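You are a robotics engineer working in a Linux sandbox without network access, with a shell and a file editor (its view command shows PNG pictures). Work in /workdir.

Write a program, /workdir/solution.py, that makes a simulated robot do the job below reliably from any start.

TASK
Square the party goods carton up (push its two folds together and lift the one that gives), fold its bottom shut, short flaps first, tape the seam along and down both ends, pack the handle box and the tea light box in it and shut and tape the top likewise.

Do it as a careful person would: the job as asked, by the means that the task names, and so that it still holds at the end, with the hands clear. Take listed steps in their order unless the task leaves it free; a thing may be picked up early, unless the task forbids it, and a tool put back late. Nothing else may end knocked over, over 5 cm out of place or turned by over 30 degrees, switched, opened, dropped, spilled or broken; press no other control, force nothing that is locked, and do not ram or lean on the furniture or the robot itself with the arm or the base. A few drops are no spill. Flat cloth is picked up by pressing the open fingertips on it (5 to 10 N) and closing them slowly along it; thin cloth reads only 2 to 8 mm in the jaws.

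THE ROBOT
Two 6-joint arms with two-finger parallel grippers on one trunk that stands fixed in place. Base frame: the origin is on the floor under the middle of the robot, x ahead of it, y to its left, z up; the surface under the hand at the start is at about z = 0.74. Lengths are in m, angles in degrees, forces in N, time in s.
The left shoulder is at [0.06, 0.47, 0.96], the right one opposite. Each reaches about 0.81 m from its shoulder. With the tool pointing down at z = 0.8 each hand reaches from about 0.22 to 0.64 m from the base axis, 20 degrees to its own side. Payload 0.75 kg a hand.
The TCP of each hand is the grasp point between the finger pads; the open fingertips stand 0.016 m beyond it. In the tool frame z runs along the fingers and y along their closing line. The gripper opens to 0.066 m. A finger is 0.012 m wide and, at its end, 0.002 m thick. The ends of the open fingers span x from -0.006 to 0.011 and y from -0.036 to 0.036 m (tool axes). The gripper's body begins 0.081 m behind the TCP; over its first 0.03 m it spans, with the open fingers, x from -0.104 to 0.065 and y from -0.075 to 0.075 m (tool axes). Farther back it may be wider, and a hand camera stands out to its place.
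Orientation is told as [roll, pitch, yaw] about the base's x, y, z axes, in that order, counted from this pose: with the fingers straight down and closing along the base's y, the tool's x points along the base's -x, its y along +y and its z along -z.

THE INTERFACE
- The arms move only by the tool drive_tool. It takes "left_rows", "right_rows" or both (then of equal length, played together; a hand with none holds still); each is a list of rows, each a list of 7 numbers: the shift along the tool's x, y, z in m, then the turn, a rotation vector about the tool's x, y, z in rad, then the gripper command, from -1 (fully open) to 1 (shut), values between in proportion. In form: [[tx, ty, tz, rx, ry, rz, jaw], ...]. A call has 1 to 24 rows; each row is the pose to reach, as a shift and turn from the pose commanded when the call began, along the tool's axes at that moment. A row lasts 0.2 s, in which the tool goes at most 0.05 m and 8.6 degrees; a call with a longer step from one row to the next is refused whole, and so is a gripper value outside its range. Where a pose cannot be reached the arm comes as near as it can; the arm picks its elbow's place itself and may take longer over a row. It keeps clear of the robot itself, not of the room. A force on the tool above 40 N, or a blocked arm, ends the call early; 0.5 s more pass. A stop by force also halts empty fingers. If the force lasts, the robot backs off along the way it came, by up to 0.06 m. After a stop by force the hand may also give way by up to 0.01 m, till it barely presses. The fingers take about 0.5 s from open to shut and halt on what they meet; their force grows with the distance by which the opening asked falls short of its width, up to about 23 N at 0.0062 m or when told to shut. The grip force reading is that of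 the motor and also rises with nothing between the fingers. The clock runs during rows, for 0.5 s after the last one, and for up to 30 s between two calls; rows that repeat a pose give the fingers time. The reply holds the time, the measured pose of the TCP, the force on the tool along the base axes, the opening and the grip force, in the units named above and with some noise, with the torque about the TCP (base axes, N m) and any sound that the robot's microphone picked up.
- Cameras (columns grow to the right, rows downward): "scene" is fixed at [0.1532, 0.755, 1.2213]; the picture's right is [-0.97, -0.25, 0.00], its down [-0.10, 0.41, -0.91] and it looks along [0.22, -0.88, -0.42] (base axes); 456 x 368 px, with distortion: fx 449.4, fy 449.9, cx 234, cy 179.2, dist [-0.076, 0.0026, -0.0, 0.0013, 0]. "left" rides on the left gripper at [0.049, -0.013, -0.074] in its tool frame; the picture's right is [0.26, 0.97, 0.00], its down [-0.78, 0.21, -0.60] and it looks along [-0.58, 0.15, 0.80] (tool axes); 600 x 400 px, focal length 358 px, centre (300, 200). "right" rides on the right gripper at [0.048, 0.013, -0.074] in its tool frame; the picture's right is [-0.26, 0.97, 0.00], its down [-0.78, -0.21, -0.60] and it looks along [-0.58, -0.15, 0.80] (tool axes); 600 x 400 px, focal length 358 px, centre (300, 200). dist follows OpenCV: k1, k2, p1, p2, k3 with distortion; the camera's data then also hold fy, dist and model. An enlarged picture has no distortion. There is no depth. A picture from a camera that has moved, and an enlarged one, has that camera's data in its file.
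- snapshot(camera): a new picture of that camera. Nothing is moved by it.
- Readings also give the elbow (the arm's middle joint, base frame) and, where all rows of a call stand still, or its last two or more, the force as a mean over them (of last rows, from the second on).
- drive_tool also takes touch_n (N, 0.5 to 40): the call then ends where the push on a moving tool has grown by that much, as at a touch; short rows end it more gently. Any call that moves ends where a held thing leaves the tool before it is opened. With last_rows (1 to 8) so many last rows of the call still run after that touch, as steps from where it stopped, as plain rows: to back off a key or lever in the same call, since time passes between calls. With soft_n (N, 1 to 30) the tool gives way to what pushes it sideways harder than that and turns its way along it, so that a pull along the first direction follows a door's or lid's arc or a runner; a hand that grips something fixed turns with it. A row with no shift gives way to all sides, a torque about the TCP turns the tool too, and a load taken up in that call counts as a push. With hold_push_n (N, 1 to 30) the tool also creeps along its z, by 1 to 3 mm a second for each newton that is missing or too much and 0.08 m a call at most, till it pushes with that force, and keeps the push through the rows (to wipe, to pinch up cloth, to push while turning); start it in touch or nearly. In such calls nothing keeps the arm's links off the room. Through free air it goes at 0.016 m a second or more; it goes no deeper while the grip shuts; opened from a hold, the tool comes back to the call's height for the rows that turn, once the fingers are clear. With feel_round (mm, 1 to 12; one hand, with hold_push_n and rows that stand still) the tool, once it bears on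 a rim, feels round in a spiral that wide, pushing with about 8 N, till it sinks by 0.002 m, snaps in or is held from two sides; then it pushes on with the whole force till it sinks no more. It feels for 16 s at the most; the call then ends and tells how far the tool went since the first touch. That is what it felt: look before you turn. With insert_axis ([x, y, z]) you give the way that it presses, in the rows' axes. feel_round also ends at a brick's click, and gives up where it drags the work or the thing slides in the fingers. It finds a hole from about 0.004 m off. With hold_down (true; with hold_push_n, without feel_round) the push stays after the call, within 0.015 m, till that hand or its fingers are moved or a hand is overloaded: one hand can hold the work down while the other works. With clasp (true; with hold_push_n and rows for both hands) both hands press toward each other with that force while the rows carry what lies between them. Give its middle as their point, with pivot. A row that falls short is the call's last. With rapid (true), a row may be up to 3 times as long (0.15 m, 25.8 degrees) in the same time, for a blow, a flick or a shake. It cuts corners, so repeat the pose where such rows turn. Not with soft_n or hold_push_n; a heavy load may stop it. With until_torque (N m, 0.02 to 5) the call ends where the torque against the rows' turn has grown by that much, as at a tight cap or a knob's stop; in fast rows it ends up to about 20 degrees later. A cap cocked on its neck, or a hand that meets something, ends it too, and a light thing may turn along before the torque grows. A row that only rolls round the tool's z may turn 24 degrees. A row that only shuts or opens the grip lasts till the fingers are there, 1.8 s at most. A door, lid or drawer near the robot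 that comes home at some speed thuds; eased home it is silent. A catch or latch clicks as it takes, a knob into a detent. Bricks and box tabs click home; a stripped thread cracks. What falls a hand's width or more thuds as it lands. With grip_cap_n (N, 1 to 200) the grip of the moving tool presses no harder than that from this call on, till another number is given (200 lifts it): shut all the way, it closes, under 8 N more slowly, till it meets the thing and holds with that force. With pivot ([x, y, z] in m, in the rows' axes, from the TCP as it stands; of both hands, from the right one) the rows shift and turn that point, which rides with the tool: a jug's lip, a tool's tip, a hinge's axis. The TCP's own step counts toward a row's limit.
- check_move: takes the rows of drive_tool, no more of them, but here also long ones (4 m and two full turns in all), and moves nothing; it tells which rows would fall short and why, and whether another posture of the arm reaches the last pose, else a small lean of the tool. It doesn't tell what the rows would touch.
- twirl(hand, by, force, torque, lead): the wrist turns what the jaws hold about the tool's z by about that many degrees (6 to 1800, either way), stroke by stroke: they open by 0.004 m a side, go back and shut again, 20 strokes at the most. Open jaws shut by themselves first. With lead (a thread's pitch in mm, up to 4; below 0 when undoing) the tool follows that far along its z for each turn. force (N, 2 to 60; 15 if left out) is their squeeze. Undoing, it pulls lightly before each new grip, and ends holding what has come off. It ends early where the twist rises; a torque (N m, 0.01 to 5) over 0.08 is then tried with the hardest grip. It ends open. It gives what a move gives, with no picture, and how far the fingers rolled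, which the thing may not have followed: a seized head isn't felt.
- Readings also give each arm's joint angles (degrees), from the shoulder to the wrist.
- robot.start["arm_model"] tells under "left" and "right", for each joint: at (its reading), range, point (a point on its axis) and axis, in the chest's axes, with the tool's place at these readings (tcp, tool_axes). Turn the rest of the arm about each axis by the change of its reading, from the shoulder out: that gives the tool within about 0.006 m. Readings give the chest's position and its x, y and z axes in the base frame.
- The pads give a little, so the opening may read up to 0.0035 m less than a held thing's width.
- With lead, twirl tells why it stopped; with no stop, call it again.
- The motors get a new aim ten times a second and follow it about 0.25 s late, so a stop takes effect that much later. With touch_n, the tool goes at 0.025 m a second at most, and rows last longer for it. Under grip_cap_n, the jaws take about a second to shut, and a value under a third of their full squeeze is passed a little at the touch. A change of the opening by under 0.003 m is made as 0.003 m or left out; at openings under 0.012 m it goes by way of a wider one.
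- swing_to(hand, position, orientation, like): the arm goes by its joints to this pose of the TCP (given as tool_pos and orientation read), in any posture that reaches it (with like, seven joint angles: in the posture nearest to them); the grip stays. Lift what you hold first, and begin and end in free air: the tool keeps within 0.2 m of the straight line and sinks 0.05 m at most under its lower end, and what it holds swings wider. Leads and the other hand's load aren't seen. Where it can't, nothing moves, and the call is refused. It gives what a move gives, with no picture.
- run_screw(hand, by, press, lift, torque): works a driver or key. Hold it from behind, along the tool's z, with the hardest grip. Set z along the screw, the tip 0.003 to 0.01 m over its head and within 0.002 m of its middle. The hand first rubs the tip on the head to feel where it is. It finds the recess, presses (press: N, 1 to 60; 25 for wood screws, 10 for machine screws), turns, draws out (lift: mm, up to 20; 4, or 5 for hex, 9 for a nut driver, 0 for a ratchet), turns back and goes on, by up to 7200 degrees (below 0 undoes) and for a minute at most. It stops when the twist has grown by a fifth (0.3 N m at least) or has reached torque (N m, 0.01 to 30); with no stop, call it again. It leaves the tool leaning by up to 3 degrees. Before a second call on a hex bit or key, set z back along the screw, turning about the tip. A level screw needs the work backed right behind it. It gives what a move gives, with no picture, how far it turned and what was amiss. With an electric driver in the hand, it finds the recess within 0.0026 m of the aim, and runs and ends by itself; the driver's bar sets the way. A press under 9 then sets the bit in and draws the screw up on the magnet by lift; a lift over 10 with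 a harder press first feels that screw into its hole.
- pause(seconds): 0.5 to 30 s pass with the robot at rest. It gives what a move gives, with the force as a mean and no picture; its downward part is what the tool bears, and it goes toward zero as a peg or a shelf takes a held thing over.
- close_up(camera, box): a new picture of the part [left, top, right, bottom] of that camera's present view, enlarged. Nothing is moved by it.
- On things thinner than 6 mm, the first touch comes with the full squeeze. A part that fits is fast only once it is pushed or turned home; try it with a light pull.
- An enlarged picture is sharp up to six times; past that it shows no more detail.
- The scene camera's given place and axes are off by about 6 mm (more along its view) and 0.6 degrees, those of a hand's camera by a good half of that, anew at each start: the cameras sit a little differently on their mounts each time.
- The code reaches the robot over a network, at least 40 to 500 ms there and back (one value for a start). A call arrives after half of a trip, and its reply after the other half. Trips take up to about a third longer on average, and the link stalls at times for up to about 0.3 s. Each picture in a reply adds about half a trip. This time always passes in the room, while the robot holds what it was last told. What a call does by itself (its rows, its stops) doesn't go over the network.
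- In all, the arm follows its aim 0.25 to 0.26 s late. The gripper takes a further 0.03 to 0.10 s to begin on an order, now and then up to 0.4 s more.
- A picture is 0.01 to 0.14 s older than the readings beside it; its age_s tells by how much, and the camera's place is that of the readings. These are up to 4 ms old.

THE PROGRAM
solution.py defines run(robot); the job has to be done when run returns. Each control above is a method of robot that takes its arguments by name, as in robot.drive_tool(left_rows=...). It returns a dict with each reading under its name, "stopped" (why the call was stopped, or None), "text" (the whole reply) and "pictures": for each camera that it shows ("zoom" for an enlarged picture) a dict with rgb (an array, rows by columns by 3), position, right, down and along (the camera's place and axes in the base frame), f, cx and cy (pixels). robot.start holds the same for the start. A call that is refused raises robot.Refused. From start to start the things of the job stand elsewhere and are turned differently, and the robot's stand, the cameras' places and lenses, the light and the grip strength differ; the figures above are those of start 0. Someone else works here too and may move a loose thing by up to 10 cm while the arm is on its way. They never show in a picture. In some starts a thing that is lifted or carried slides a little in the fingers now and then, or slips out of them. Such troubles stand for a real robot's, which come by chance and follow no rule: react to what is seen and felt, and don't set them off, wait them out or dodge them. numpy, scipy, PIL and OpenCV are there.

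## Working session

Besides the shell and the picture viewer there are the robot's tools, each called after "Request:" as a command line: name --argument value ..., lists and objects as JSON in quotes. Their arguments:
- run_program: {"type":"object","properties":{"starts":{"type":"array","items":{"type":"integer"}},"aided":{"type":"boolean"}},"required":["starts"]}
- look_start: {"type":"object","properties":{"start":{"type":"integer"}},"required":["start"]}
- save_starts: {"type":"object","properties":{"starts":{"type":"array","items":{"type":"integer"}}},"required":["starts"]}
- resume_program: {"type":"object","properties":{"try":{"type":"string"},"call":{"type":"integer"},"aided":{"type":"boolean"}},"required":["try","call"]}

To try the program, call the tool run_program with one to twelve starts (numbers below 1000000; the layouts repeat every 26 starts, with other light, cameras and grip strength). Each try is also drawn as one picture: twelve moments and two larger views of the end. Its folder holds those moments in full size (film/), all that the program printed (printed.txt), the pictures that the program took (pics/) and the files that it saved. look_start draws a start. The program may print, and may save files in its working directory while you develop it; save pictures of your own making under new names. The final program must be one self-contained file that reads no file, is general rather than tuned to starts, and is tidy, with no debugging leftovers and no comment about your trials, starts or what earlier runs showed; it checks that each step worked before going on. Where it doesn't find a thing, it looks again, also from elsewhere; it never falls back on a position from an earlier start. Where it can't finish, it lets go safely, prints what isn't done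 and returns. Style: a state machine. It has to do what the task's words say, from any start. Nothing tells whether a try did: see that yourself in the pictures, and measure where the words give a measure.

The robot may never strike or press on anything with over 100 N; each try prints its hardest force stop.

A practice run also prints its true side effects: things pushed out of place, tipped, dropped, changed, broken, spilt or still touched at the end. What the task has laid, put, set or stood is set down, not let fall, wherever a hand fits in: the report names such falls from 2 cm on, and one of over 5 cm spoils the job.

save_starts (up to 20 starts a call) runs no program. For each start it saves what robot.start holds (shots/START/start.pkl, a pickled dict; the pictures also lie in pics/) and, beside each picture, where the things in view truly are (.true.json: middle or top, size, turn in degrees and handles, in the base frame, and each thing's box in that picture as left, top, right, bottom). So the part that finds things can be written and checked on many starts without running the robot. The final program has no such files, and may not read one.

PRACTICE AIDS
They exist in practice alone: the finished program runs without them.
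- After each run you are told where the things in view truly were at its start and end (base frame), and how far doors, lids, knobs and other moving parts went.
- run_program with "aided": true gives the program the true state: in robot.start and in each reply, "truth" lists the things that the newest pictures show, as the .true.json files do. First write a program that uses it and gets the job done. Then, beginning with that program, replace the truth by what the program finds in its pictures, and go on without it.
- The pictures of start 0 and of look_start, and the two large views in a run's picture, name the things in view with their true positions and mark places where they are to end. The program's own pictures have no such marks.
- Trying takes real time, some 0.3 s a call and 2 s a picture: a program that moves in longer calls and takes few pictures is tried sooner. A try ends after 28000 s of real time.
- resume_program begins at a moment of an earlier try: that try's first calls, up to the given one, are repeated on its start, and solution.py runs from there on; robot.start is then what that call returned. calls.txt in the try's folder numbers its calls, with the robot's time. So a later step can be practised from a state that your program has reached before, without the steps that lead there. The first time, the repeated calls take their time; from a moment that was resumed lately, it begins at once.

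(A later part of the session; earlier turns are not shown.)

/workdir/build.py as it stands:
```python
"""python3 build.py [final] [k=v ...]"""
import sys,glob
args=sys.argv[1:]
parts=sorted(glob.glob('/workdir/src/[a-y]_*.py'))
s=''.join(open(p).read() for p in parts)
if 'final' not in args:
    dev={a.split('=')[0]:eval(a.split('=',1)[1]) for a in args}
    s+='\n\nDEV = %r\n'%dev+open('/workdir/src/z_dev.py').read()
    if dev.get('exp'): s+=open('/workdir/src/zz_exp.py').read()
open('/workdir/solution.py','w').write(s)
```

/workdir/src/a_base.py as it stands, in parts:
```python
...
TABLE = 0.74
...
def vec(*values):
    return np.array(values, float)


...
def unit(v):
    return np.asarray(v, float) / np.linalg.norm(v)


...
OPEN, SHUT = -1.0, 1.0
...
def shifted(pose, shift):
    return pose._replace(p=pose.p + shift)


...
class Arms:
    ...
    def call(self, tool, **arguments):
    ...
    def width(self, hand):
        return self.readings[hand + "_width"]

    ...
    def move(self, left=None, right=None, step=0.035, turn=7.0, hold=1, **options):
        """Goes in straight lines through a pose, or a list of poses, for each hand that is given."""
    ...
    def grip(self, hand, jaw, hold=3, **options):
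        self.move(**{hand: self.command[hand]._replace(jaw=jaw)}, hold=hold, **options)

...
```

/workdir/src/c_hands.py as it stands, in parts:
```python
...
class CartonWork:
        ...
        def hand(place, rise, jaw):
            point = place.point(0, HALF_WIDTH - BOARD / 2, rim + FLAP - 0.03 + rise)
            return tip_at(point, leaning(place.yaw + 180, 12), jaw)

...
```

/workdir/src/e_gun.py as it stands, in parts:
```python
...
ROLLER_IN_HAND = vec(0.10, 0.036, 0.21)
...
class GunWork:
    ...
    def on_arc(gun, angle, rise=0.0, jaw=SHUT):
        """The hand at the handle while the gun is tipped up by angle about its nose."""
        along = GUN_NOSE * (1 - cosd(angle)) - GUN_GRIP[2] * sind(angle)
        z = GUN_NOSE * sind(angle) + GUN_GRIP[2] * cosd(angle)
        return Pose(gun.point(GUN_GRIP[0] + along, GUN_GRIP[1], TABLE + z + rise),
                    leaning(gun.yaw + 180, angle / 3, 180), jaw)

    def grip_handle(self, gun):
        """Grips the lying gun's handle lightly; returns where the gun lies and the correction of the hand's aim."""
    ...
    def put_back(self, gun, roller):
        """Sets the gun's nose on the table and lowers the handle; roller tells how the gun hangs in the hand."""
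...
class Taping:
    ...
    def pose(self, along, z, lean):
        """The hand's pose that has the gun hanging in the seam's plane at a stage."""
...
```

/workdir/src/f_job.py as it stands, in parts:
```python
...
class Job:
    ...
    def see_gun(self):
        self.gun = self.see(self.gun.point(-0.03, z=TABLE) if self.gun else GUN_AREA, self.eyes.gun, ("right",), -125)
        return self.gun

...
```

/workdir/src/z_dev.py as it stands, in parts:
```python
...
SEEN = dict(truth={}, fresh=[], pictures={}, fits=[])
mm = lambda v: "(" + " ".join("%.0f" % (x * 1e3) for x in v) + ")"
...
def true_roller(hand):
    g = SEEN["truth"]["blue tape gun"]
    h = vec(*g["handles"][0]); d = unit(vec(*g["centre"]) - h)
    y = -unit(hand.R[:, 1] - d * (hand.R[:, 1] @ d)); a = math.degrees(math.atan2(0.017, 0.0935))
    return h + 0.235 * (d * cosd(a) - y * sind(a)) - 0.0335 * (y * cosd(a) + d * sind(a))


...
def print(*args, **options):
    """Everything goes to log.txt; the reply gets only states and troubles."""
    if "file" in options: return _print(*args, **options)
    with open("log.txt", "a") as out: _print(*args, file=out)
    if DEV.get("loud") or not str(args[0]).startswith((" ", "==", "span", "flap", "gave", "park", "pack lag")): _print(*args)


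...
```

Request:
run_program --starts '[7,13,21,22,17,2]' --aided true

```text
start 7: the program ran to its end; ended at 145 s after 79 calls; force stops 0; side effects: none; picture: runs/121_start7/film.png
truly, at the start (base frame, m): party goods carton middle [0.387, -0.025, 0.742], turned -90.0 degrees; handle box middle [0.359, 0.245, 0.759], turned -70.0 degrees; party goods carton inside top [0.332, -0.025, 0.828], turned -90.0 degrees; tea light box middle [0.573, 0.256, 0.758], turned 177.0 degrees; party goods carton left bottom flap middle [0.287, 0.011, 0.749], turned to 0.0 degrees (shut 90.0, open 0.0); party goods carton front bottom flap middle [0.283, -0.025, 0.742], turned to 0.0 degrees (shut 90.0, open 0.0); party goods carton back bottom flap middle [0.282, -0.194, 0.752], turned to 0.0 degrees (shut 90.0, open 0.0); party goods carton left wall middle [0.387, 0.01, 0.749], turned to 2.0 degrees (shut 90.0, open 0.0); party goods carton back wall middle [0.386, -0.195, 0.752], turned to 178.0 degrees (shut 90.0, open 0.0); party goods carton left top flap middle [0.487, 0.009, 0.749], turned to 0.0 degrees (shut 90.0, open 0.0); party goods carton front top flap middle [0.491, -0.026, 0.742], turned to 0.0 degrees (shut 90.0, open 0.0); party goods carton back top flap middle [0.49, -0.196, 0.752], turned to 0.0 degrees (shut 90.0, open 0.0)
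truly, at the end (base frame, m): party goods carton middle [0.387, -0.025, 0.742], turned -90.0 degrees; handle box middle [0.359, 0.245, 0.759], turned -70.0 degrees; party goods carton inside top [0.332, -0.025, 0.828], turned -90.0 degrees; tea light box middle [0.573, 0.256, 0.758], turned 177.0 degrees; blue tape gun middle [0.415, -0.528, 0.769], turned -4.0 degrees; party goods carton right wall middle [0.386, -0.23, 0.745], turned to 2.0 degrees (shut 90.0, open 0.0); party goods carton left wall middle [0.387, 0.01, 0.749], turned to 2.0 degrees (shut 90.0, open 0.0); party goods carton right bottom flap middle [0.286, -0.23, 0.745], turned to -0.0 degrees (shut 90.0, open 0.0); party goods carton left bottom flap middle [0.287, 0.011, 0.749], turned to 0.0 degrees (shut 90.0, open 0.0); party goods carton left top flap middle [0.487, 0.009, 0.749], turned to 0.0 degrees (shut 90.0, open 0.0); party goods carton back wall middle [0.386, -0.195, 0.752], turned to 178.0 degrees (shut 90.0, open 0.0); party goods carton front bottom flap middle [0.283, -0.025, 0.742], turned to 0.0 degrees (shut 90.0, open 0.0); party goods carton back bottom flap middle [0.282, -0.194, 0.752], turned to 0.0 degrees (shut 90.0, open 0.0); party goods carton front top flap middle [0.491, -0.026, 0.742], turned to 0.0 degrees (shut 90.0, open 0.0); party goods carton back top flap middle [0.49, -0.196, 0.752], turned to 0.0 degrees (shut 90.0, open 0.0)
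truly, parts that move: party goods carton left bottom flap turns from 90 (shut) to 0 (open) degrees: 0 at the start, 0 to 0 on the way, 0 at the end; party goods carton front bottom flap turns from 90 (shut) to 0 (open) degrees: 0 at the start, 0 to 0 on the way, 0 at the end; party goods carton back bottom flap turns from 90 (shut) to 0 (open) degrees: 0 at the start, 0 to 0 on the way, 0 at the end; party goods carton left wall turns from 90 (shut) to 0 (open) degrees: 2 at the start, 2 to 2 on the way, 2 at the end; party goods carton back wall turns from 90 (shut) to 0 (open) degrees: 178 at the start, 178 to 178 on the way, 178 at the end; party goods carton left top flap turns from 90 (shut) to 0 (open) degrees: 0 at the start, 0 to 0 on the way, 0 at the end; party goods carton front top flap turns from 90 (shut) to 0 (open) degrees: 0 at the start, 0 to 0 on the way, 0 at the end; party goods carton back top flap turns from 90 (shut) to 0 (open) degrees: 0 at the start, 0 to 0 on the way, 0 at the end
cap 9 60 skew -5 roller (-5 25 230) w21.8
cap 9 45 skew 31 roller (124 26 187) w21.8
cap 7 45 skew 32 roller (125 22 183) w22.9

start 13: the program ran to its end; ended at 129 s after 60 calls; force stops 0; side effects: none; picture: runs/121_start13/film.png
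truly, at the start (base frame, m): party goods carton middle [0.43, -0.03, 0.742], turned -90.0 degrees; handle box middle [0.366, 0.178, 0.759], turned 103.0 degrees; party goods carton inside top [0.375, -0.03, 0.828], turned -90.0 degrees; tea light box middle [0.586, 0.275, 0.758], turned 90.0 degrees; party goods carton back bottom flap middle [0.326, -0.2, 0.752], turned to 0.0 degrees (shut 90.0, open 0.0); party goods carton front bottom flap middle [0.326, -0.03, 0.742], turned to 0.0 degrees (shut 90.0, open 0.0); party goods carton left bottom flap middle [0.33, 0.005, 0.749], turned to 0.0 degrees (shut 90.0, open 0.0); party goods carton left wall middle [0.43, 0.005, 0.749], turned to 2.0 degrees (shut 90.0, open 0.0); party goods carton back wall middle [0.43, -0.2, 0.752], turned to 178.0 degrees (shut 90.0, open 0.0); party goods carton left top flap middle [0.53, 0.005, 0.749], turned to 0.0 degrees (shut 90.0, open 0.0); party goods carton back top flap middle [0.534, -0.2, 0.752], turned to 0.0 degrees (shut 90.0, open 0.0); party goods carton front top flap middle [0.534, -0.03, 0.742], turned to 0.0 degrees (shut 90.0, open 0.0)
truly, at the end (base frame, m): party goods carton middle [0.43, -0.03, 0.742], turned -90.0 degrees; handle box middle [0.366, 0.178, 0.759], turned 103.0 degrees; party goods carton inside top [0.375, -0.03, 0.828], turned -90.0 degrees; tea light box middle [0.586, 0.275, 0.758], turned 90.0 degrees; blue tape gun middle [0.44, -0.499, 0.769], turned 6.0 degrees; party goods carton left bottom flap middle [0.33, 0.005, 0.749], turned to 0.0 degrees (shut 90.0, open 0.0); party goods carton left wall middle [0.43, 0.005, 0.749], turned to 2.0 degrees (shut 90.0, open 0.0); party goods carton front bottom flap middle [0.326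, -0.03, 0.742], turned to 0.0 degrees (shut 90.0, open 0.0); party goods carton right bottom flap middle [0.33, -0.235, 0.745], turned to -0.0 degrees (shut 90.0, open 0.0); party goods carton left top flap middle [0.53, 0.005, 0.749], turned to 0.0 degrees (shut 90.0, open 0.0); party goods carton back bottom flap middle [0.326, -0.2, 0.752], turned to 0.0 degrees (shut 90.0, open 0.0); party goods carton back wall middle [0.43, -0.2, 0.752], turned to 178.0 degrees (shut 90.0, open 0.0); party goods carton front top flap middle [0.534, -0.03, 0.742], turned to 0.0 degrees (shut 90.0, open 0.0); party goods carton back top flap middle [0.534, -0.2, 0.752], turned to 0.0 degrees (shut 90.0, open 0.0)
truly, parts that move: party goods carton back bottom flap turns from 90 (shut) to 0 (open) degrees: 0 at the start, 0 to 0 on the way, 0 at the end; party goods carton front bottom flap turns from 90 (shut) to 0 (open) degrees: 0 at the start, 0 to 0 on the way, 0 at the end; party goods carton left bottom flap turns from 90 (shut) to 0 (open) degrees: 0 at the start, 0 to 0 on the way, 0 at the end; party goods carton left wall turns from 90 (shut) to 0 (open) degrees: 2 at the start, 2 to 2 on the way, 2 at the end; party goods carton back wall turns from 90 (shut) to 0 (open) degrees: 178 at the start, 178 to 178 on the way, 178 at the end; party goods carton left top flap turns from 90 (shut) to 0 (open) degrees: 0 at the start, 0 to 0 on the way, 0 at the end; party goods carton back top flap turns from 90 (shut) to 0 (open) degrees: 0 at the start, 0 to 0 on the way, 0 at the end; party goods carton front top flap turns from 90 (shut) to 0 (open) degrees: 0 at the start, 0 to 0 on the way, 0 at the end
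cap 9 60 skew 0 roller (18 42 224) w21.7
cap 9 45 skew 20 roller (90 42 206) w21.7
cap 7 45 skew 21 roller (93 39 205) w22.4

start 21: the program ran to its end; ended at 126 s after 65 calls; force stops 0; side effects: none; picture: runs/121_start21/film.png
truly, at the start (base frame, m): party goods carton middle [0.421, -0.072, 0.742], turned -70.0 degrees; handle box middle [0.527, 0.256, 0.759], turned -52.0 degrees; party goods carton inside top [0.37, -0.091, 0.828], turned -70.0 degrees; tea light box middle [0.654, 0.102, 0.758], turned 23.0 degrees; party goods carton front bottom flap middle [0.324, -0.108, 0.742], turned to 0.0 degrees (shut 90.0, open 0.0); party goods carton left wall middle [0.409, -0.039, 0.749], turned to 2.0 degrees (shut 90.0, open 0.0); party goods carton left bottom flap middle [0.315, -0.074, 0.749], turned to 0.0 degrees (shut 90.0, open 0.0); party goods carton back wall middle [0.48, -0.231, 0.752], turned to 178.0 degrees (shut 90.0, open 0.0); party goods carton back bottom flap middle [0.383, -0.267, 0.752], turned to 0.0 degrees (shut 90.0, open 0.0); party goods carton front top flap middle [0.518, -0.035, 0.742], turned to 0.0 degrees (shut 90.0, open 0.0); party goods carton left top flap middle [0.502, -0.004, 0.749], turned to 0.0 degrees (shut 90.0, open 0.0); party goods carton back top flap middle [0.578, -0.194, 0.752], turned to 0.0 degrees (shut 90.0, open 0.0); carton leaflet middle [0.78, -0.219, 0.873], turned -91.0 degrees
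truly, at the end (base frame, m): party goods carton middle [0.421, -0.072, 0.742], turned -70.0 degrees; handle box middle [0.527, 0.256, 0.759], turned -52.0 degrees; party goods carton inside top [0.37, -0.091, 0.828], turned -70.0 degrees; tea light box middle [0.654, 0.102, 0.758], turned 23.0 degrees; blue tape gun middle [0.532, -0.602, 0.769], turned 20.0 degrees; party goods carton left wall middle [0.409, -0.039, 0.749], turned to 2.0 degrees (shut 90.0, open 0.0); party goods carton left bottom flap middle [0.315, -0.074, 0.749], turned to 0.0 degrees (shut 90.0, open 0.0); party goods carton left top flap middle [0.502, -0.004, 0.749], turned to 0.0 degrees (shut 90.0, open 0.0); party goods carton front bottom flap middle [0.324, -0.108, 0.742], turned to 0.0 degrees (shut 90.0, open 0.0); party goods carton front top flap middle [0.518, -0.035, 0.742], turned to 0.0 degrees (shut 90.0, open 0.0); party goods carton back bottom flap middle [0.383, -0.267, 0.752], turned to 0.0 degrees (shut 90.0, open 0.0); party goods carton back wall middle [0.48, -0.231, 0.752], turned to 178.0 degrees (shut 90.0, open 0.0)
truly, parts that move: party goods carton front bottom flap turns from 90 (shut) to 0 (open) degrees: 0 at the start, 0 to 0 on the way, 0 at the end; party goods carton left wall turns from 90 (shut) to 0 (open) degrees: 2 at the start, 2 to 2 on the way, 2 at the end; party goods carton left bottom flap turns from 90 (shut) to 0 (open) degrees: 0 at the start, 0 to 0 on the way, 0 at the end; party goods carton back wall turns from 90 (shut) to 0 (open) degrees: 178 at the start, 178 to 178 on the way, 178 at the end; party goods carton back bottom flap turns from 90 (shut) to 0 (open) degrees: 0 at the start, 0 to 0 on the way, 0 at the end; party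 goods carton front top flap turns from 90 (shut) to 0 (open) degrees: 0 at the start, 0 to 0 on the way, 0 at the end; party goods carton left top flap turns from 90 (shut) to 0 (open) degrees: 0 at the start, 0 to 0 on the way, 0 at the end; party goods carton back top flap turns from 90 (shut) to 0 (open) degrees: 0 at the start, 0 to 0 on the way, 0 at the end
cap 9 60 skew -3 roller (6 28 228) w21.8
cap 9 45 skew 36 roller (141 24 176) w21.9
cap 7 45 skew 36 roller (143 22 177) w22.8

start 22: the program ran to its end; ended at 162 s after 76 calls; force stops 0; side effects: none; picture: runs/121_start22/film.png
truly, at the start (base frame, m): party goods carton middle [0.386, -0.298, 0.742], turned -93.0 degrees; handle box middle [0.278, 0.023, 0.759], turned -6.0 degrees; party goods carton inside top [0.332, -0.295, 0.828], turned -93.0 degrees; tea light box middle [0.404, -0.06, 0.758], turned 87.0 degrees; small bucket middle [0.41, 0.544, 0.794], turned -102.0 degrees; small bucket middle [0.425, 0.712, 0.794], turned -76.0 degrees; party goods carton back wall middle [0.379, -0.467, 0.752], turned to 178.0 degrees (shut 90.0, open 0.0); party goods carton back bottom flap middle [0.275, -0.463, 0.752], turned to 0.0 degrees (shut 90.0, open 0.0); cord end middle [0.237, 0.473, 0.746], turned 180.0 degrees; party goods carton back top flap middle [0.482, -0.472, 0.752], turned to 0.0 degrees (shut 90.0, open 0.0); party goods carton front bottom flap middle [0.283, -0.293, 0.742], turned to 0.0 degrees (shut 90.0, open 0.0); party goods carton left wall middle [0.388, -0.262, 0.749], turned to 2.0 degrees (shut 90.0, open 0.0); party goods carton left bottom flap middle [0.288, -0.258, 0.749], turned to 0.0 degrees (shut 90.0, open 0.0); party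 goods carton front top flap middle [0.49, -0.302, 0.742], turned to 0.0 degrees (shut 90.0, open 0.0); party goods carton left top flap middle [0.488, -0.267, 0.749], turned to 0.0 degrees (shut 90.0, open 0.0); blue tape gun middle [0.444, -0.684, 0.769], turned 20.0 degrees
truly, at the end (base frame, m): party goods carton middle [0.386, -0.298, 0.742], turned -93.0 degrees; handle box middle [0.278, 0.023, 0.759], turned -6.0 degrees; party goods carton inside top [0.332, -0.295, 0.828], turned -93.0 degrees; tea light box middle [0.404, -0.06, 0.758], turned 87.0 degrees; small bucket middle [0.41, 0.544, 0.794], turned -102.0 degrees; blue tape gun middle [0.413, -0.682, 0.769], turned 19.0 degrees; small bucket middle [0.425, 0.712, 0.794], turned -76.0 degrees; party goods carton right wall middle [0.377, -0.503, 0.745], turned to 2.0 degrees (shut 90.0, open 0.0); cord end middle [0.237, 0.473, 0.746], turned 180.0 degrees; party goods carton right bottom flap middle [0.277, -0.498, 0.745], turned to -0.0 degrees (shut 90.0, open 0.0); party goods carton back wall middle [0.379, -0.467, 0.752], turned to 178.0 degrees (shut 90.0, open 0.0); party goods carton back bottom flap middle [0.275, -0.463, 0.752], turned to 0.0 degrees (shut 90.0, open 0.0); party goods carton back top flap middle [0.482, -0.472, 0.752], turned to 0.0 degrees (shut 90.0, open 0.0)
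truly, parts that move: party goods carton back wall turns from 90 (shut) to 0 (open) degrees: 178 at the start, 178 to 178 on the way, 178 at the end; party goods carton back bottom flap turns from 90 (shut) to 0 (open) degrees: 0 at the start, 0 to 0 on the way, 0 at the end; party goods carton back top flap turns from 90 (shut) to 0 (open) degrees: 0 at the start, 0 to 0 on the way, 0 at the end; party goods carton front bottom flap turns from 90 (shut) to 0 (open) degrees: 0 at the start, 0 to 0 on the way, 0 at the end; party goods carton left wall turns from 90 (shut) to 0 (open) degrees: 2 at the start, 2 to 2 on the way, 2 at the end; party goods carton left bottom flap turns from 90 (shut) to 0 (open) degrees: 0 at the start, 0 to 0 on the way, 0 at the end; party goods carton front top flap turns from 90 (shut) to 0 (open) degrees: 0 at the start, 0 to 0 on the way, 0 at the end; party goods carton left top flap turns from 90 (shut) to 0 (open) degrees: 0 at the start, 0 to 0 on the way, 0 at the end
cap 9 60 skew 3 roller (29 30 226) w21.8
cap 9 45 skew 3 roller (28 31 226) w21.8
cap 7 45 skew 35 roller (138 25 177) w22.7

start 17: the program ran to its end; ended at 137 s after 60 calls; force stops 0; side effects: none; picture: runs/121_start17/film.png
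truly, at the start (base frame, m): party goods carton middle [0.404, -0.048, 0.742], turned -80.0 degrees; handle box middle [0.32, 0.164, 0.759], turned 39.0 degrees; party goods carton inside top [0.35, -0.057, 0.828], turned -80.0 degrees; tea light box middle [0.522, 0.239, 0.758], turned -4.0 degrees; party goods carton back bottom flap middle [0.33, -0.233, 0.752], turned to 0.0 degrees (shut 90.0, open 0.0); party goods carton front bottom flap middle [0.302, -0.065, 0.742], turned to 0.0 degrees (shut 90.0, open 0.0); party goods carton left bottom flap middle [0.3, -0.03, 0.749], turned to 0.0 degrees (shut 90.0, open 0.0); party goods carton back wall middle [0.433, -0.216, 0.752], turned to 178.0 degrees (shut 90.0, open 0.0); party goods carton left wall middle [0.398, -0.014, 0.749], turned to 2.0 degrees (shut 90.0, open 0.0); party goods carton back top flap middle [0.535, -0.198, 0.752], turned to 0.0 degrees (shut 90.0, open 0.0); party goods carton front top flap middle [0.507, -0.031, 0.742], turned to 0.0 degrees (shut 90.0, open 0.0); party goods carton left top flap middle [0.497, 0.003, 0.749], turned to 0.0 degrees (shut 90.0, open 0.0); blue tape gun middle [0.404, -0.501, 0.769], turned 10.0 degrees
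truly, at the end (base frame, m): party goods carton middle [0.404, -0.048, 0.742], turned -80.0 degrees; handle box middle [0.32, 0.164, 0.759], turned 39.0 degrees; party goods carton inside top [0.35, -0.057, 0.828], turned -80.0 degrees; tea light box middle [0.522, 0.239, 0.758], turned -4.0 degrees; blue tape gun middle [0.385, -0.494, 0.769], turned 13.0 degrees; party goods carton back bottom flap middle [0.33, -0.233, 0.752], turned to 0.0 degrees (shut 90.0, open 0.0); party goods carton left wall middle [0.398, -0.014, 0.749], turned to 2.0 degrees (shut 90.0, open 0.0); party goods carton left bottom flap middle [0.3, -0.03, 0.749], turned to 0.0 degrees (shut 90.0, open 0.0); party goods carton front bottom flap middle [0.302, -0.065, 0.742], turned to 0.0 degrees (shut 90.0, open 0.0); party goods carton left top flap middle [0.497, 0.003, 0.749], turned to 0.0 degrees (shut 90.0, open 0.0); party goods carton back wall middle [0.433, -0.216, 0.752], turned to 178.0 degrees (shut 90.0, open 0.0); party goods carton front top flap middle [0.507, -0.031, 0.742], turned to 0.0 degrees (shut 90.0, open 0.0); party goods carton back top flap middle [0.535, -0.198, 0.752], turned to 0.0 degrees (shut 90.0, open 0.0)
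truly, parts that move: party goods carton back bottom flap turns from 90 (shut) to 0 (open) degrees: 0 at the start, 0 to 0 on the way, 0 at the end; party goods carton front bottom flap turns from 90 (shut) to 0 (open) degrees: 0 at the start, 0 to 0 on the way, 0 at the end; party goods carton left bottom flap turns from 90 (shut) to 0 (open) degrees: 0 at the start, 0 to 0 on the way, 0 at the end; party goods carton back wall turns from 90 (shut) to 0 (open) degrees: 178 at the start, 178 to 178 on the way, 178 at the end; party goods carton left wall turns from 90 (shut) to 0 (open) degrees: 2 at the start, 2 to 2 on the way, 2 at the end; party goods carton back top flap turns from 90 (shut) to 0 (open) degrees: 0 at the start, 0 to 0 on the way, 0 at the end; party goods carton front top flap turns from 90 (shut) to 0 (open) degrees: 0 at the start, 0 to 0 on the way, 0 at the end; party goods carton left top flap turns from 90 (shut) to 0 (open) degrees: 0 at the start, 0 to 0 on the way, 0 at the end
cap 9 60 skew 4 roller (27 42 224) w21.7
cap 9 45 skew 32 roller (125 37 181) w21.7
cap 7 45 skew 33 roller (128 39 181) w21.7

start 2: the program ran to its end; ended at 130 s after 69 calls; force stops 0; side effects: none; picture: runs/121_start2/film.png
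truly, at the start (base frame, m): party goods carton middle [0.436, -0.219, 0.742], turned -75.0 degrees; handle box middle [0.358, 0.029, 0.759], turned -85.0 degrees; party goods carton inside top [0.383, -0.233, 0.828], turned -75.0 degrees; tea light box middle [0.5, 0.042, 0.758], turned -49.0 degrees; party goods carton back bottom flap middle [0.379, -0.41, 0.752], turned to 0.0 degrees (shut 90.0, open 0.0); party goods carton back wall middle [0.479, -0.384, 0.752], turned to 178.0 degrees (shut 90.0, open 0.0); party goods carton front bottom flap middle [0.335, -0.246, 0.742], turned to 0.0 degrees (shut 90.0, open 0.0); party goods carton left bottom flap middle [0.33, -0.211, 0.749], turned to 0.0 degrees (shut 90.0, open 0.0); party goods carton left wall middle [0.427, -0.185, 0.749], turned to 2.0 degrees (shut 90.0, open 0.0); party goods carton back top flap middle [0.579, -0.357, 0.752], turned to 0.0 degrees (shut 90.0, open 0.0); party goods carton front top flap middle [0.536, -0.193, 0.742], turned to 0.0 degrees (shut 90.0, open 0.0); party goods carton left top flap middle [0.523, -0.16, 0.749], turned to 0.0 degrees (shut 90.0, open 0.0); blue tape gun middle [0.578, -0.618, 0.769], turned 28.0 degrees
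truly, at the end (base frame, m): party goods carton middle [0.436, -0.219, 0.742], turned -75.0 degrees; handle box middle [0.358, 0.029, 0.759], turned -85.0 degrees; party goods carton inside top [0.383, -0.233, 0.828], turned -75.0 degrees; tea light box middle [0.5, 0.042, 0.758], turned -49.0 degrees; blue tape gun middle [0.555, -0.628, 0.769], turned 25.0 degrees; party goods carton right bottom flap middle [0.391, -0.443, 0.745], turned to -0.0 degrees (shut 90.0, open 0.0); party goods carton right wall middle [0.488, -0.418, 0.745], turned to 2.0 degrees (shut 90.0, open 0.0); party goods carton back bottom flap middle [0.379, -0.41, 0.752], turned to 0.0 degrees (shut 90.0, open 0.0); party goods carton back wall middle [0.479, -0.384, 0.752], turned to 178.0 degrees (shut 90.0, open 0.0); party goods carton back top flap middle [0.579, -0.357, 0.752], turned to 0.0 degrees (shut 90.0, open 0.0); party goods carton left wall middle [0.427, -0.185, 0.749], turned to 2.0 degrees (shut 90.0, open 0.0); party goods carton left bottom flap middle [0.33, -0.211, 0.749], turned to 0.0 degrees (shut 90.0, open 0.0); party goods carton left top flap middle [0.523, -0.16, 0.749], turned to 0.0 degrees (shut 90.0, open 0.0); party goods carton front bottom flap middle [0.335, -0.246, 0.742], turned to 0.0 degrees (shut 90.0, open 0.0); party goods carton front top flap middle [0.536, -0.193, 0.742], turned to 0.0 degrees (shut 90.0, open 0.0)
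truly, parts that move: party goods carton back bottom flap turns from 90 (shut) to 0 (open) degrees: 0 at the start, 0 to 0 on the way, 0 at the end; party goods carton back wall turns from 90 (shut) to 0 (open) degrees: 178 at the start, 178 to 178 on the way, 178 at the end; party goods carton front bottom flap turns from 90 (shut) to 0 (open) degrees: 0 at the start, 0 to 0 on the way, 0 at the end; party goods carton left bottom flap turns from 90 (shut) to 0 (open) degrees: 0 at the start, 0 to 0 on the way, 0 at the end; party goods carton left wall turns from 90 (shut) to 0 (open) degrees: 2 at the start, 2 to 2 on the way, 2 at the end; party goods carton back top flap turns from 90 (shut) to 0 (open) degrees: 0 at the start, 0 to 0 on the way, 0 at the end; party goods carton front top flap turns from 90 (shut) to 0 (open) degrees: 0 at the start, 0 to 0 on the way, 0 at the end; party goods carton left top flap turns from 90 (shut) to 0 (open) degrees: 0 at the start, 0 to 0 on the way, 0 at the end
cap 9 60 skew 32 roller (126 33 183) w21.6
cap 9 45 skew 29 roller (116 33 195) w21.6
cap 7 45 skew 32 roller (128 36 185) w21.6
```

```bash
cd /workdir; cat > src/zz_exp.py <<'EOF'


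def experiment(job):
    arms, work = job.arms, job.gun_work
    home = job.see_gun()
    def state(tag):
        SEEN["fresh"] = []; arms.call("snapshot", camera="right"); hand = arms.pose("right")
        g = SEEN["truth"]["blue tape gun"]; h = vec(*g["handles"][0]); dw = true_roller(hand) - h; d = dw @ hand.R
        r = (true_roller(hand) - hand.p) @ hand.R
        print(" ", tag, "skew %.0f elev %.0f h %.0f cmd %.0f handle %.0f lean %.0f roller z %.0f %s w%.1f F%.0f" % (math.degrees(math.atan2(d[0], d[2])), math.degrees(math.asin(-unit(dw)[2])), (hand.p[2] - TABLE) * 1e3,
              (arms.command["right"].p[2] - TABLE) * 1e3, (h[2] - TABLE) * 1e3, math.degrees(math.acos(-hand.R[2, 2])), (true_roller(hand)[2] - TABLE) * 1e3, mm(r), arms.width("right") * 1e3, arms.readings["right_gripper_force"]))
    for k in range(2):
        gun, trim = work.grip_handle(job.see_gun())
        state("gripped")
        for angle in (20, 40, 50, 60):
            arms.move(right=[shifted(work.on_arc(gun, a, 0.006), trim) for a in range(angle - 15 + 10 * (angle > 40), angle + 1, 5)], step=0.015, hold=0); state("up %d" % angle)
        R = arms.command["right"].R
        for angle in (55, 50, 45)[:3 * k]:
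            arms.move(right=shifted(work.on_arc(gun, angle, 0.006), trim)._replace(R=R), step=0.015, hold=0); state("down %d" % angle)
        arms.grip("right", SHUT, grip_cap_n=200); state("hard")
        arms.move(right=shifted(work.on_arc(gun, 60, 0.07), vec(-0.03, 0, 0)), step=0.02, turn=4); state("lifted")
        work.put_back(home, ROLLER_IN_HAND)
EOF
python3 build.py exp=1
```

```text
(no output)
```

Request:
run_program --starts '[2,7]' --aided true

```text
start 2: the program ran to its end; ended at 90 s after 67 calls; force stops 0; side effects: none; picture: runs/122_start2/film.png
truly, at the start (base frame, m): party goods carton middle [0.436, -0.219, 0.742], turned -75.0 degrees; handle box middle [0.358, 0.029, 0.759], turned -85.0 degrees; party goods carton inside top [0.383, -0.233, 0.828], turned -75.0 degrees; tea light box middle [0.5, 0.042, 0.758], turned -49.0 degrees; party goods carton back bottom flap middle [0.379, -0.41, 0.752], turned to 0.0 degrees (shut 90.0, open 0.0); party goods carton back wall middle [0.479, -0.384, 0.752], turned to 178.0 degrees (shut 90.0, open 0.0); party goods carton front bottom flap middle [0.335, -0.246, 0.742], turned to 0.0 degrees (shut 90.0, open 0.0); party goods carton left bottom flap middle [0.33, -0.211, 0.749], turned to 0.0 degrees (shut 90.0, open 0.0); party goods carton left wall middle [0.427, -0.185, 0.749], turned to 2.0 degrees (shut 90.0, open 0.0); party goods carton back top flap middle [0.579, -0.357, 0.752], turned to 0.0 degrees (shut 90.0, open 0.0); party goods carton front top flap middle [0.536, -0.193, 0.742], turned to 0.0 degrees (shut 90.0, open 0.0); party goods carton left top flap middle [0.523, -0.16, 0.749], turned to 0.0 degrees (shut 90.0, open 0.0); blue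 tape gun middle [0.578, -0.618, 0.769], turned 28.0 degrees
truly, at the end (base frame, m): party goods carton middle [0.436, -0.219, 0.742], turned -75.0 degrees; handle box middle [0.358, 0.029, 0.759], turned -85.0 degrees; party goods carton inside top [0.383, -0.233, 0.828], turned -75.0 degrees; tea light box middle [0.5, 0.042, 0.758], turned -49.0 degrees; blue tape gun middle [0.556, -0.625, 0.769], turned 25.0 degrees; party goods carton right bottom flap middle [0.391, -0.443, 0.745], turned to -0.0 degrees (shut 90.0, open 0.0); party goods carton right wall middle [0.488, -0.418, 0.745], turned to 2.0 degrees (shut 90.0, open 0.0); party goods carton back bottom flap middle [0.379, -0.41, 0.752], turned to 0.0 degrees (shut 90.0, open 0.0); party goods carton back wall middle [0.479, -0.384, 0.752], turned to 178.0 degrees (shut 90.0, open 0.0); party goods carton back top flap middle [0.579, -0.357, 0.752], turned to 0.0 degrees (shut 90.0, open 0.0); party goods carton left wall middle [0.427, -0.185, 0.749], turned to 2.0 degrees (shut 90.0, open 0.0); party goods carton left bottom flap middle [0.33, -0.211, 0.749], turned to 0.0 degrees (shut 90.0, open 0.0); party goods carton left top flap middle [0.523, -0.16, 0.749], turned to 0.0 degrees (shut 90.0, open 0.0); party goods carton front bottom flap middle [0.335, -0.246, 0.742], turned to 0.0 degrees (shut 90.0, open 0.0); party goods carton front top flap middle [0.536, -0.193, 0.742], turned to 0.0 degrees (shut 90.0, open 0.0)
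truly, parts that move: party goods carton back bottom flap turns from 90 (shut) to 0 (open) degrees: 0 at the start, 0 to 0 on the way, 0 at the end; party goods carton back wall turns from 90 (shut) to 0 (open) degrees: 178 at the start, 178 to 178 on the way, 178 at the end; party goods carton front bottom flap turns from 90 (shut) to 0 (open) degrees: 0 at the start, 0 to 0 on the way, 0 at the end; party goods carton left bottom flap turns from 90 (shut) to 0 (open) degrees: 0 at the start, 0 to 0 on the way, 0 at the end; party goods carton left wall turns from 90 (shut) to 0 (open) degrees: 2 at the start, 2 to 2 on the way, 2 at the end; party goods carton back top flap turns from 90 (shut) to 0 (open) degrees: 0 at the start, 0 to 0 on the way, 0 at the end; party goods carton front top flap turns from 90 (shut) to 0 (open) degrees: 0 at the start, 0 to 0 on the way, 0 at the end; party goods carton left top flap turns from 90 (shut) to 0 (open) degrees: 0 at the start, 0 to 0 on the way, 0 at the end

start 7: the program ran to its end; ended at 100 s after 73 calls; force stops 0; side effects: none; picture: runs/122_start7/film.png
truly, at the start (base frame, m): party goods carton middle [0.387, -0.025, 0.742], turned -90.0 degrees; handle box middle [0.359, 0.245, 0.759], turned -70.0 degrees; party goods carton inside top [0.332, -0.025, 0.828], turned -90.0 degrees; tea light box middle [0.573, 0.256, 0.758], turned 177.0 degrees; party goods carton left bottom flap middle [0.287, 0.011, 0.749], turned to 0.0 degrees (shut 90.0, open 0.0); party goods carton front bottom flap middle [0.283, -0.025, 0.742], turned to 0.0 degrees (shut 90.0, open 0.0); party goods carton back bottom flap middle [0.282, -0.194, 0.752], turned to 0.0 degrees (shut 90.0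, open 0.0); party goods carton left wall middle [0.387, 0.01, 0.749], turned to 2.0 degrees (shut 90.0, open 0.0); party goods carton back wall middle [0.386, -0.195, 0.752], turned to 178.0 degrees (shut 90.0, open 0.0); party goods carton left top flap middle [0.487, 0.009, 0.749], turned to 0.0 degrees (shut 90.0, open 0.0); party goods carton front top flap middle [0.491, -0.026, 0.742], turned to 0.0 degrees (shut 90.0, open 0.0); party goods carton back top flap middle [0.49, -0.196, 0.752], turned to 0.0 degrees (shut 90.0, open 0.0)
truly, at the end (base frame, m): party goods carton middle [0.387, -0.025, 0.742], turned -90.0 degrees; handle box middle [0.359, 0.245, 0.759], turned -70.0 degrees; party goods carton inside top [0.332, -0.025, 0.828], turned -90.0 degrees; tea light box middle [0.573, 0.256, 0.758], turned 177.0 degrees; blue tape gun middle [0.413, -0.526, 0.769], turned -3.0 degrees; party goods carton right wall middle [0.386, -0.23, 0.745], turned to 2.0 degrees (shut 90.0, open 0.0); party goods carton left wall middle [0.387, 0.01, 0.749], turned to 2.0 degrees (shut 90.0, open 0.0); party goods carton right bottom flap middle [0.286, -0.23, 0.745], turned to -0.0 degrees (shut 90.0, open 0.0); party goods carton left bottom flap middle [0.287, 0.011, 0.749], turned to 0.0 degrees (shut 90.0, open 0.0); party goods carton left top flap middle [0.487, 0.009, 0.749], turned to 0.0 degrees (shut 90.0, open 0.0); party goods carton back wall middle [0.386, -0.195, 0.752], turned to 178.0 degrees (shut 90.0, open 0.0); party goods carton back bottom flap middle [0.282, -0.194, 0.752], turned to 0.0 degrees (shut 90.0, open 0.0); party goods carton front bottom flap middle [0.283, -0.025, 0.742], turned to 0.0 degrees (shut 90.0, open 0.0); party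 goods carton back top flap middle [0.49, -0.196, 0.752], turned to 0.0 degrees (shut 90.0, open 0.0); party goods carton front top flap middle [0.491, -0.026, 0.742], turned to 0.0 degrees (shut 90.0, open 0.0)
truly, parts that move: party goods carton left bottom flap turns from 90 (shut) to 0 (open) degrees: 0 at the start, 0 to 0 on the way, 0 at the end; party goods carton front bottom flap turns from 90 (shut) to 0 (open) degrees: 0 at the start, 0 to 0 on the way, 0 at the end; party goods carton back bottom flap turns from 90 (shut) to 0 (open) degrees: 0 at the start, 0 to 0 on the way, 0 at the end; party goods carton left wall turns from 90 (shut) to 0 (open) degrees: 2 at the start, 2 to 2 on the way, 2 at the end; party goods carton back wall turns from 90 (shut) to 0 (open) degrees: 178 at the start, 178 to 178 on the way, 178 at the end; party goods carton left top flap turns from 90 (shut) to 0 (open) degrees: 0 at the start, 0 to 0 on the way, 0 at the end; party goods carton front top flap turns from 90 (shut) to 0 (open) degrees: 0 at the start, 0 to 0 on the way, 0 at the end; party goods carton back top flap turns from 90 (shut) to 0 (open) degrees: 0 at the start, 0 to 0 on the way, 0 at the end
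```

```bash
cd /workdir; grep -h "skew" runs/122_start2/log.txt; echo; grep -h skew runs/122_start7/log.txt
```

```text
  gripped skew 90 elev 0 h 26 cmd 26 handle 29 lean 1 roller z 28 (215 36 -1) w22.1 F10
  up 20 skew 65 elev 19 h 96 cmd 116 handle 106 lean 6 roller z 28 (201 35 88) w22.1 F10
  up 40 skew 39 elev 39 h 160 cmd 182 handle 174 lean 12 roller z 26 (148 33 167) w22.1 F10
  up 50 skew 33 elev 42 h 195 cmd 207 handle 209 lean 16 roller z 52 (129 33 184) w21.8 F10
  up 60 skew 32 elev 38 h 219 cmd 227 handle 234 lean 19 roller z 87 (127 33 184) w21.8 F10
  hard skew 32 elev 38 h 219 cmd 227 handle 234 lean 19 roller z 88 (128 33 183) w21.6 F32
  lifted skew 32 elev 39 h 266 cmd 288 handle 280 lean 19 roller z 131 (128 33 184) w21.6 F32
  gripped skew 90 elev 0 h 23 cmd 23 handle 29 lean 1 roller z 28 (220 38 -4) w21.8 F10
  up 20 skew 64 elev 20 h 95 cmd 112 handle 107 lean 6 roller z 26 (206 33 89) w22.1 F10
  up 40 skew 39 elev 39 h 158 cmd 178 handle 174 lean 12 roller z 24 (151 32 168) w22.1 F10
  up 50 skew 35 elev 39 h 187 cmd 203 handle 203 lean 15 roller z 53 (140 33 176) w22.1 F10
  up 60 skew 35 elev 36 h 216 cmd 223 handle 232 lean 19 roller z 94 (139 34 177) w22.1 F10
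  down 55 skew 35 elev 36 h 195 cmd 214 handle 210 lean 18 roller z 69 (141 30 178) w22.1 F10
  down 50 skew 35 elev 36 h 184 cmd 203 handle 200 lean 18 roller z 59 (140 31 177) w22.1 F10
  down 45 skew 36 elev 36 h 173 cmd 191 handle 188 lean 19 roller z 48 (141 31 177) w22.1 F10
  hard skew 35 elev 36 h 172 cmd 191 handle 188 lean 19 roller z 49 (140 30 177) w21.6 F33
  lifted skew 35 elev 36 h 265 cmd 288 handle 281 lean 18 roller z 140 (140 34 176) w21.6 F32

  gripped skew 90 elev 0 h 25 cmd 28 handle 29 lean 1 roller z 28 (218 25 -2) w22.2 F8
  up 20 skew 61 elev 24 h 107 cmd 117 handle 117 lean 5 roller z 22 (197 25 102) w22.9 F9
  up 40 skew 35 elev 43 h 169 cmd 183 handle 183 lean 12 roller z 20 (136 23 180) w22.9 F8
  up 50 skew 32 elev 43 h 197 cmd 208 handle 209 lean 15 roller z 46 (126 28 189) w22.0 F8
  up 60 skew 31 elev 40 h 218 cmd 228 handle 230 lean 19 roller z 77 (124 29 190) w22.0 F8
  hard skew 31 elev 40 h 218 cmd 228 handle 230 lean 19 roller z 78 (125 28 189) w22.0 F20
  lifted skew 32 elev 40 h 269 cmd 288 handle 281 lean 18 roller z 127 (127 27 188) w22.0 F20
  gripped skew 90 elev 0 h 24 cmd 25 handle 29 lean 1 roller z 28 (213 28 -3) w22.0 F8
  up 20 skew 61 elev 24 h 105 cmd 115 handle 118 lean 5 roller z 22 (194 24 100) w22.9 F9
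  up 40 skew 33 elev 45 h 167 cmd 180 handle 186 lean 11 roller z 18 (129 23 178) w23.1 F10
  up 50 skew 33 elev 42 h 193 cmd 206 handle 211 lean 15 roller z 53 (130 22 179) w22.9 F9
  up 60 skew 33 elev 38 h 215 cmd 225 handle 232 lean 19 roller z 85 (129 23 180) w22.9 F9
  down 55 skew 33 elev 39 h 203 cmd 216 handle 221 lean 18 roller z 71 (128 25 179) w22.9 F9
  down 50 skew 33 elev 39 h 195 cmd 206 handle 212 lean 18 roller z 62 (129 22 181) w22.9 F9
  down 45 skew 33 elev 39 h 182 cmd 194 handle 199 lean 18 roller z 51 (129 25 179) w22.9 F10
  hard skew 34 elev 38 h 182 cmd 194 handle 199 lean 18 roller z 52 (131 24 179) w22.7 F20
  lifted skew 33 elev 40 h 272 cmd 288 handle 290 lean 18 roller z 139 (128 23 180) w22.7 F19
```

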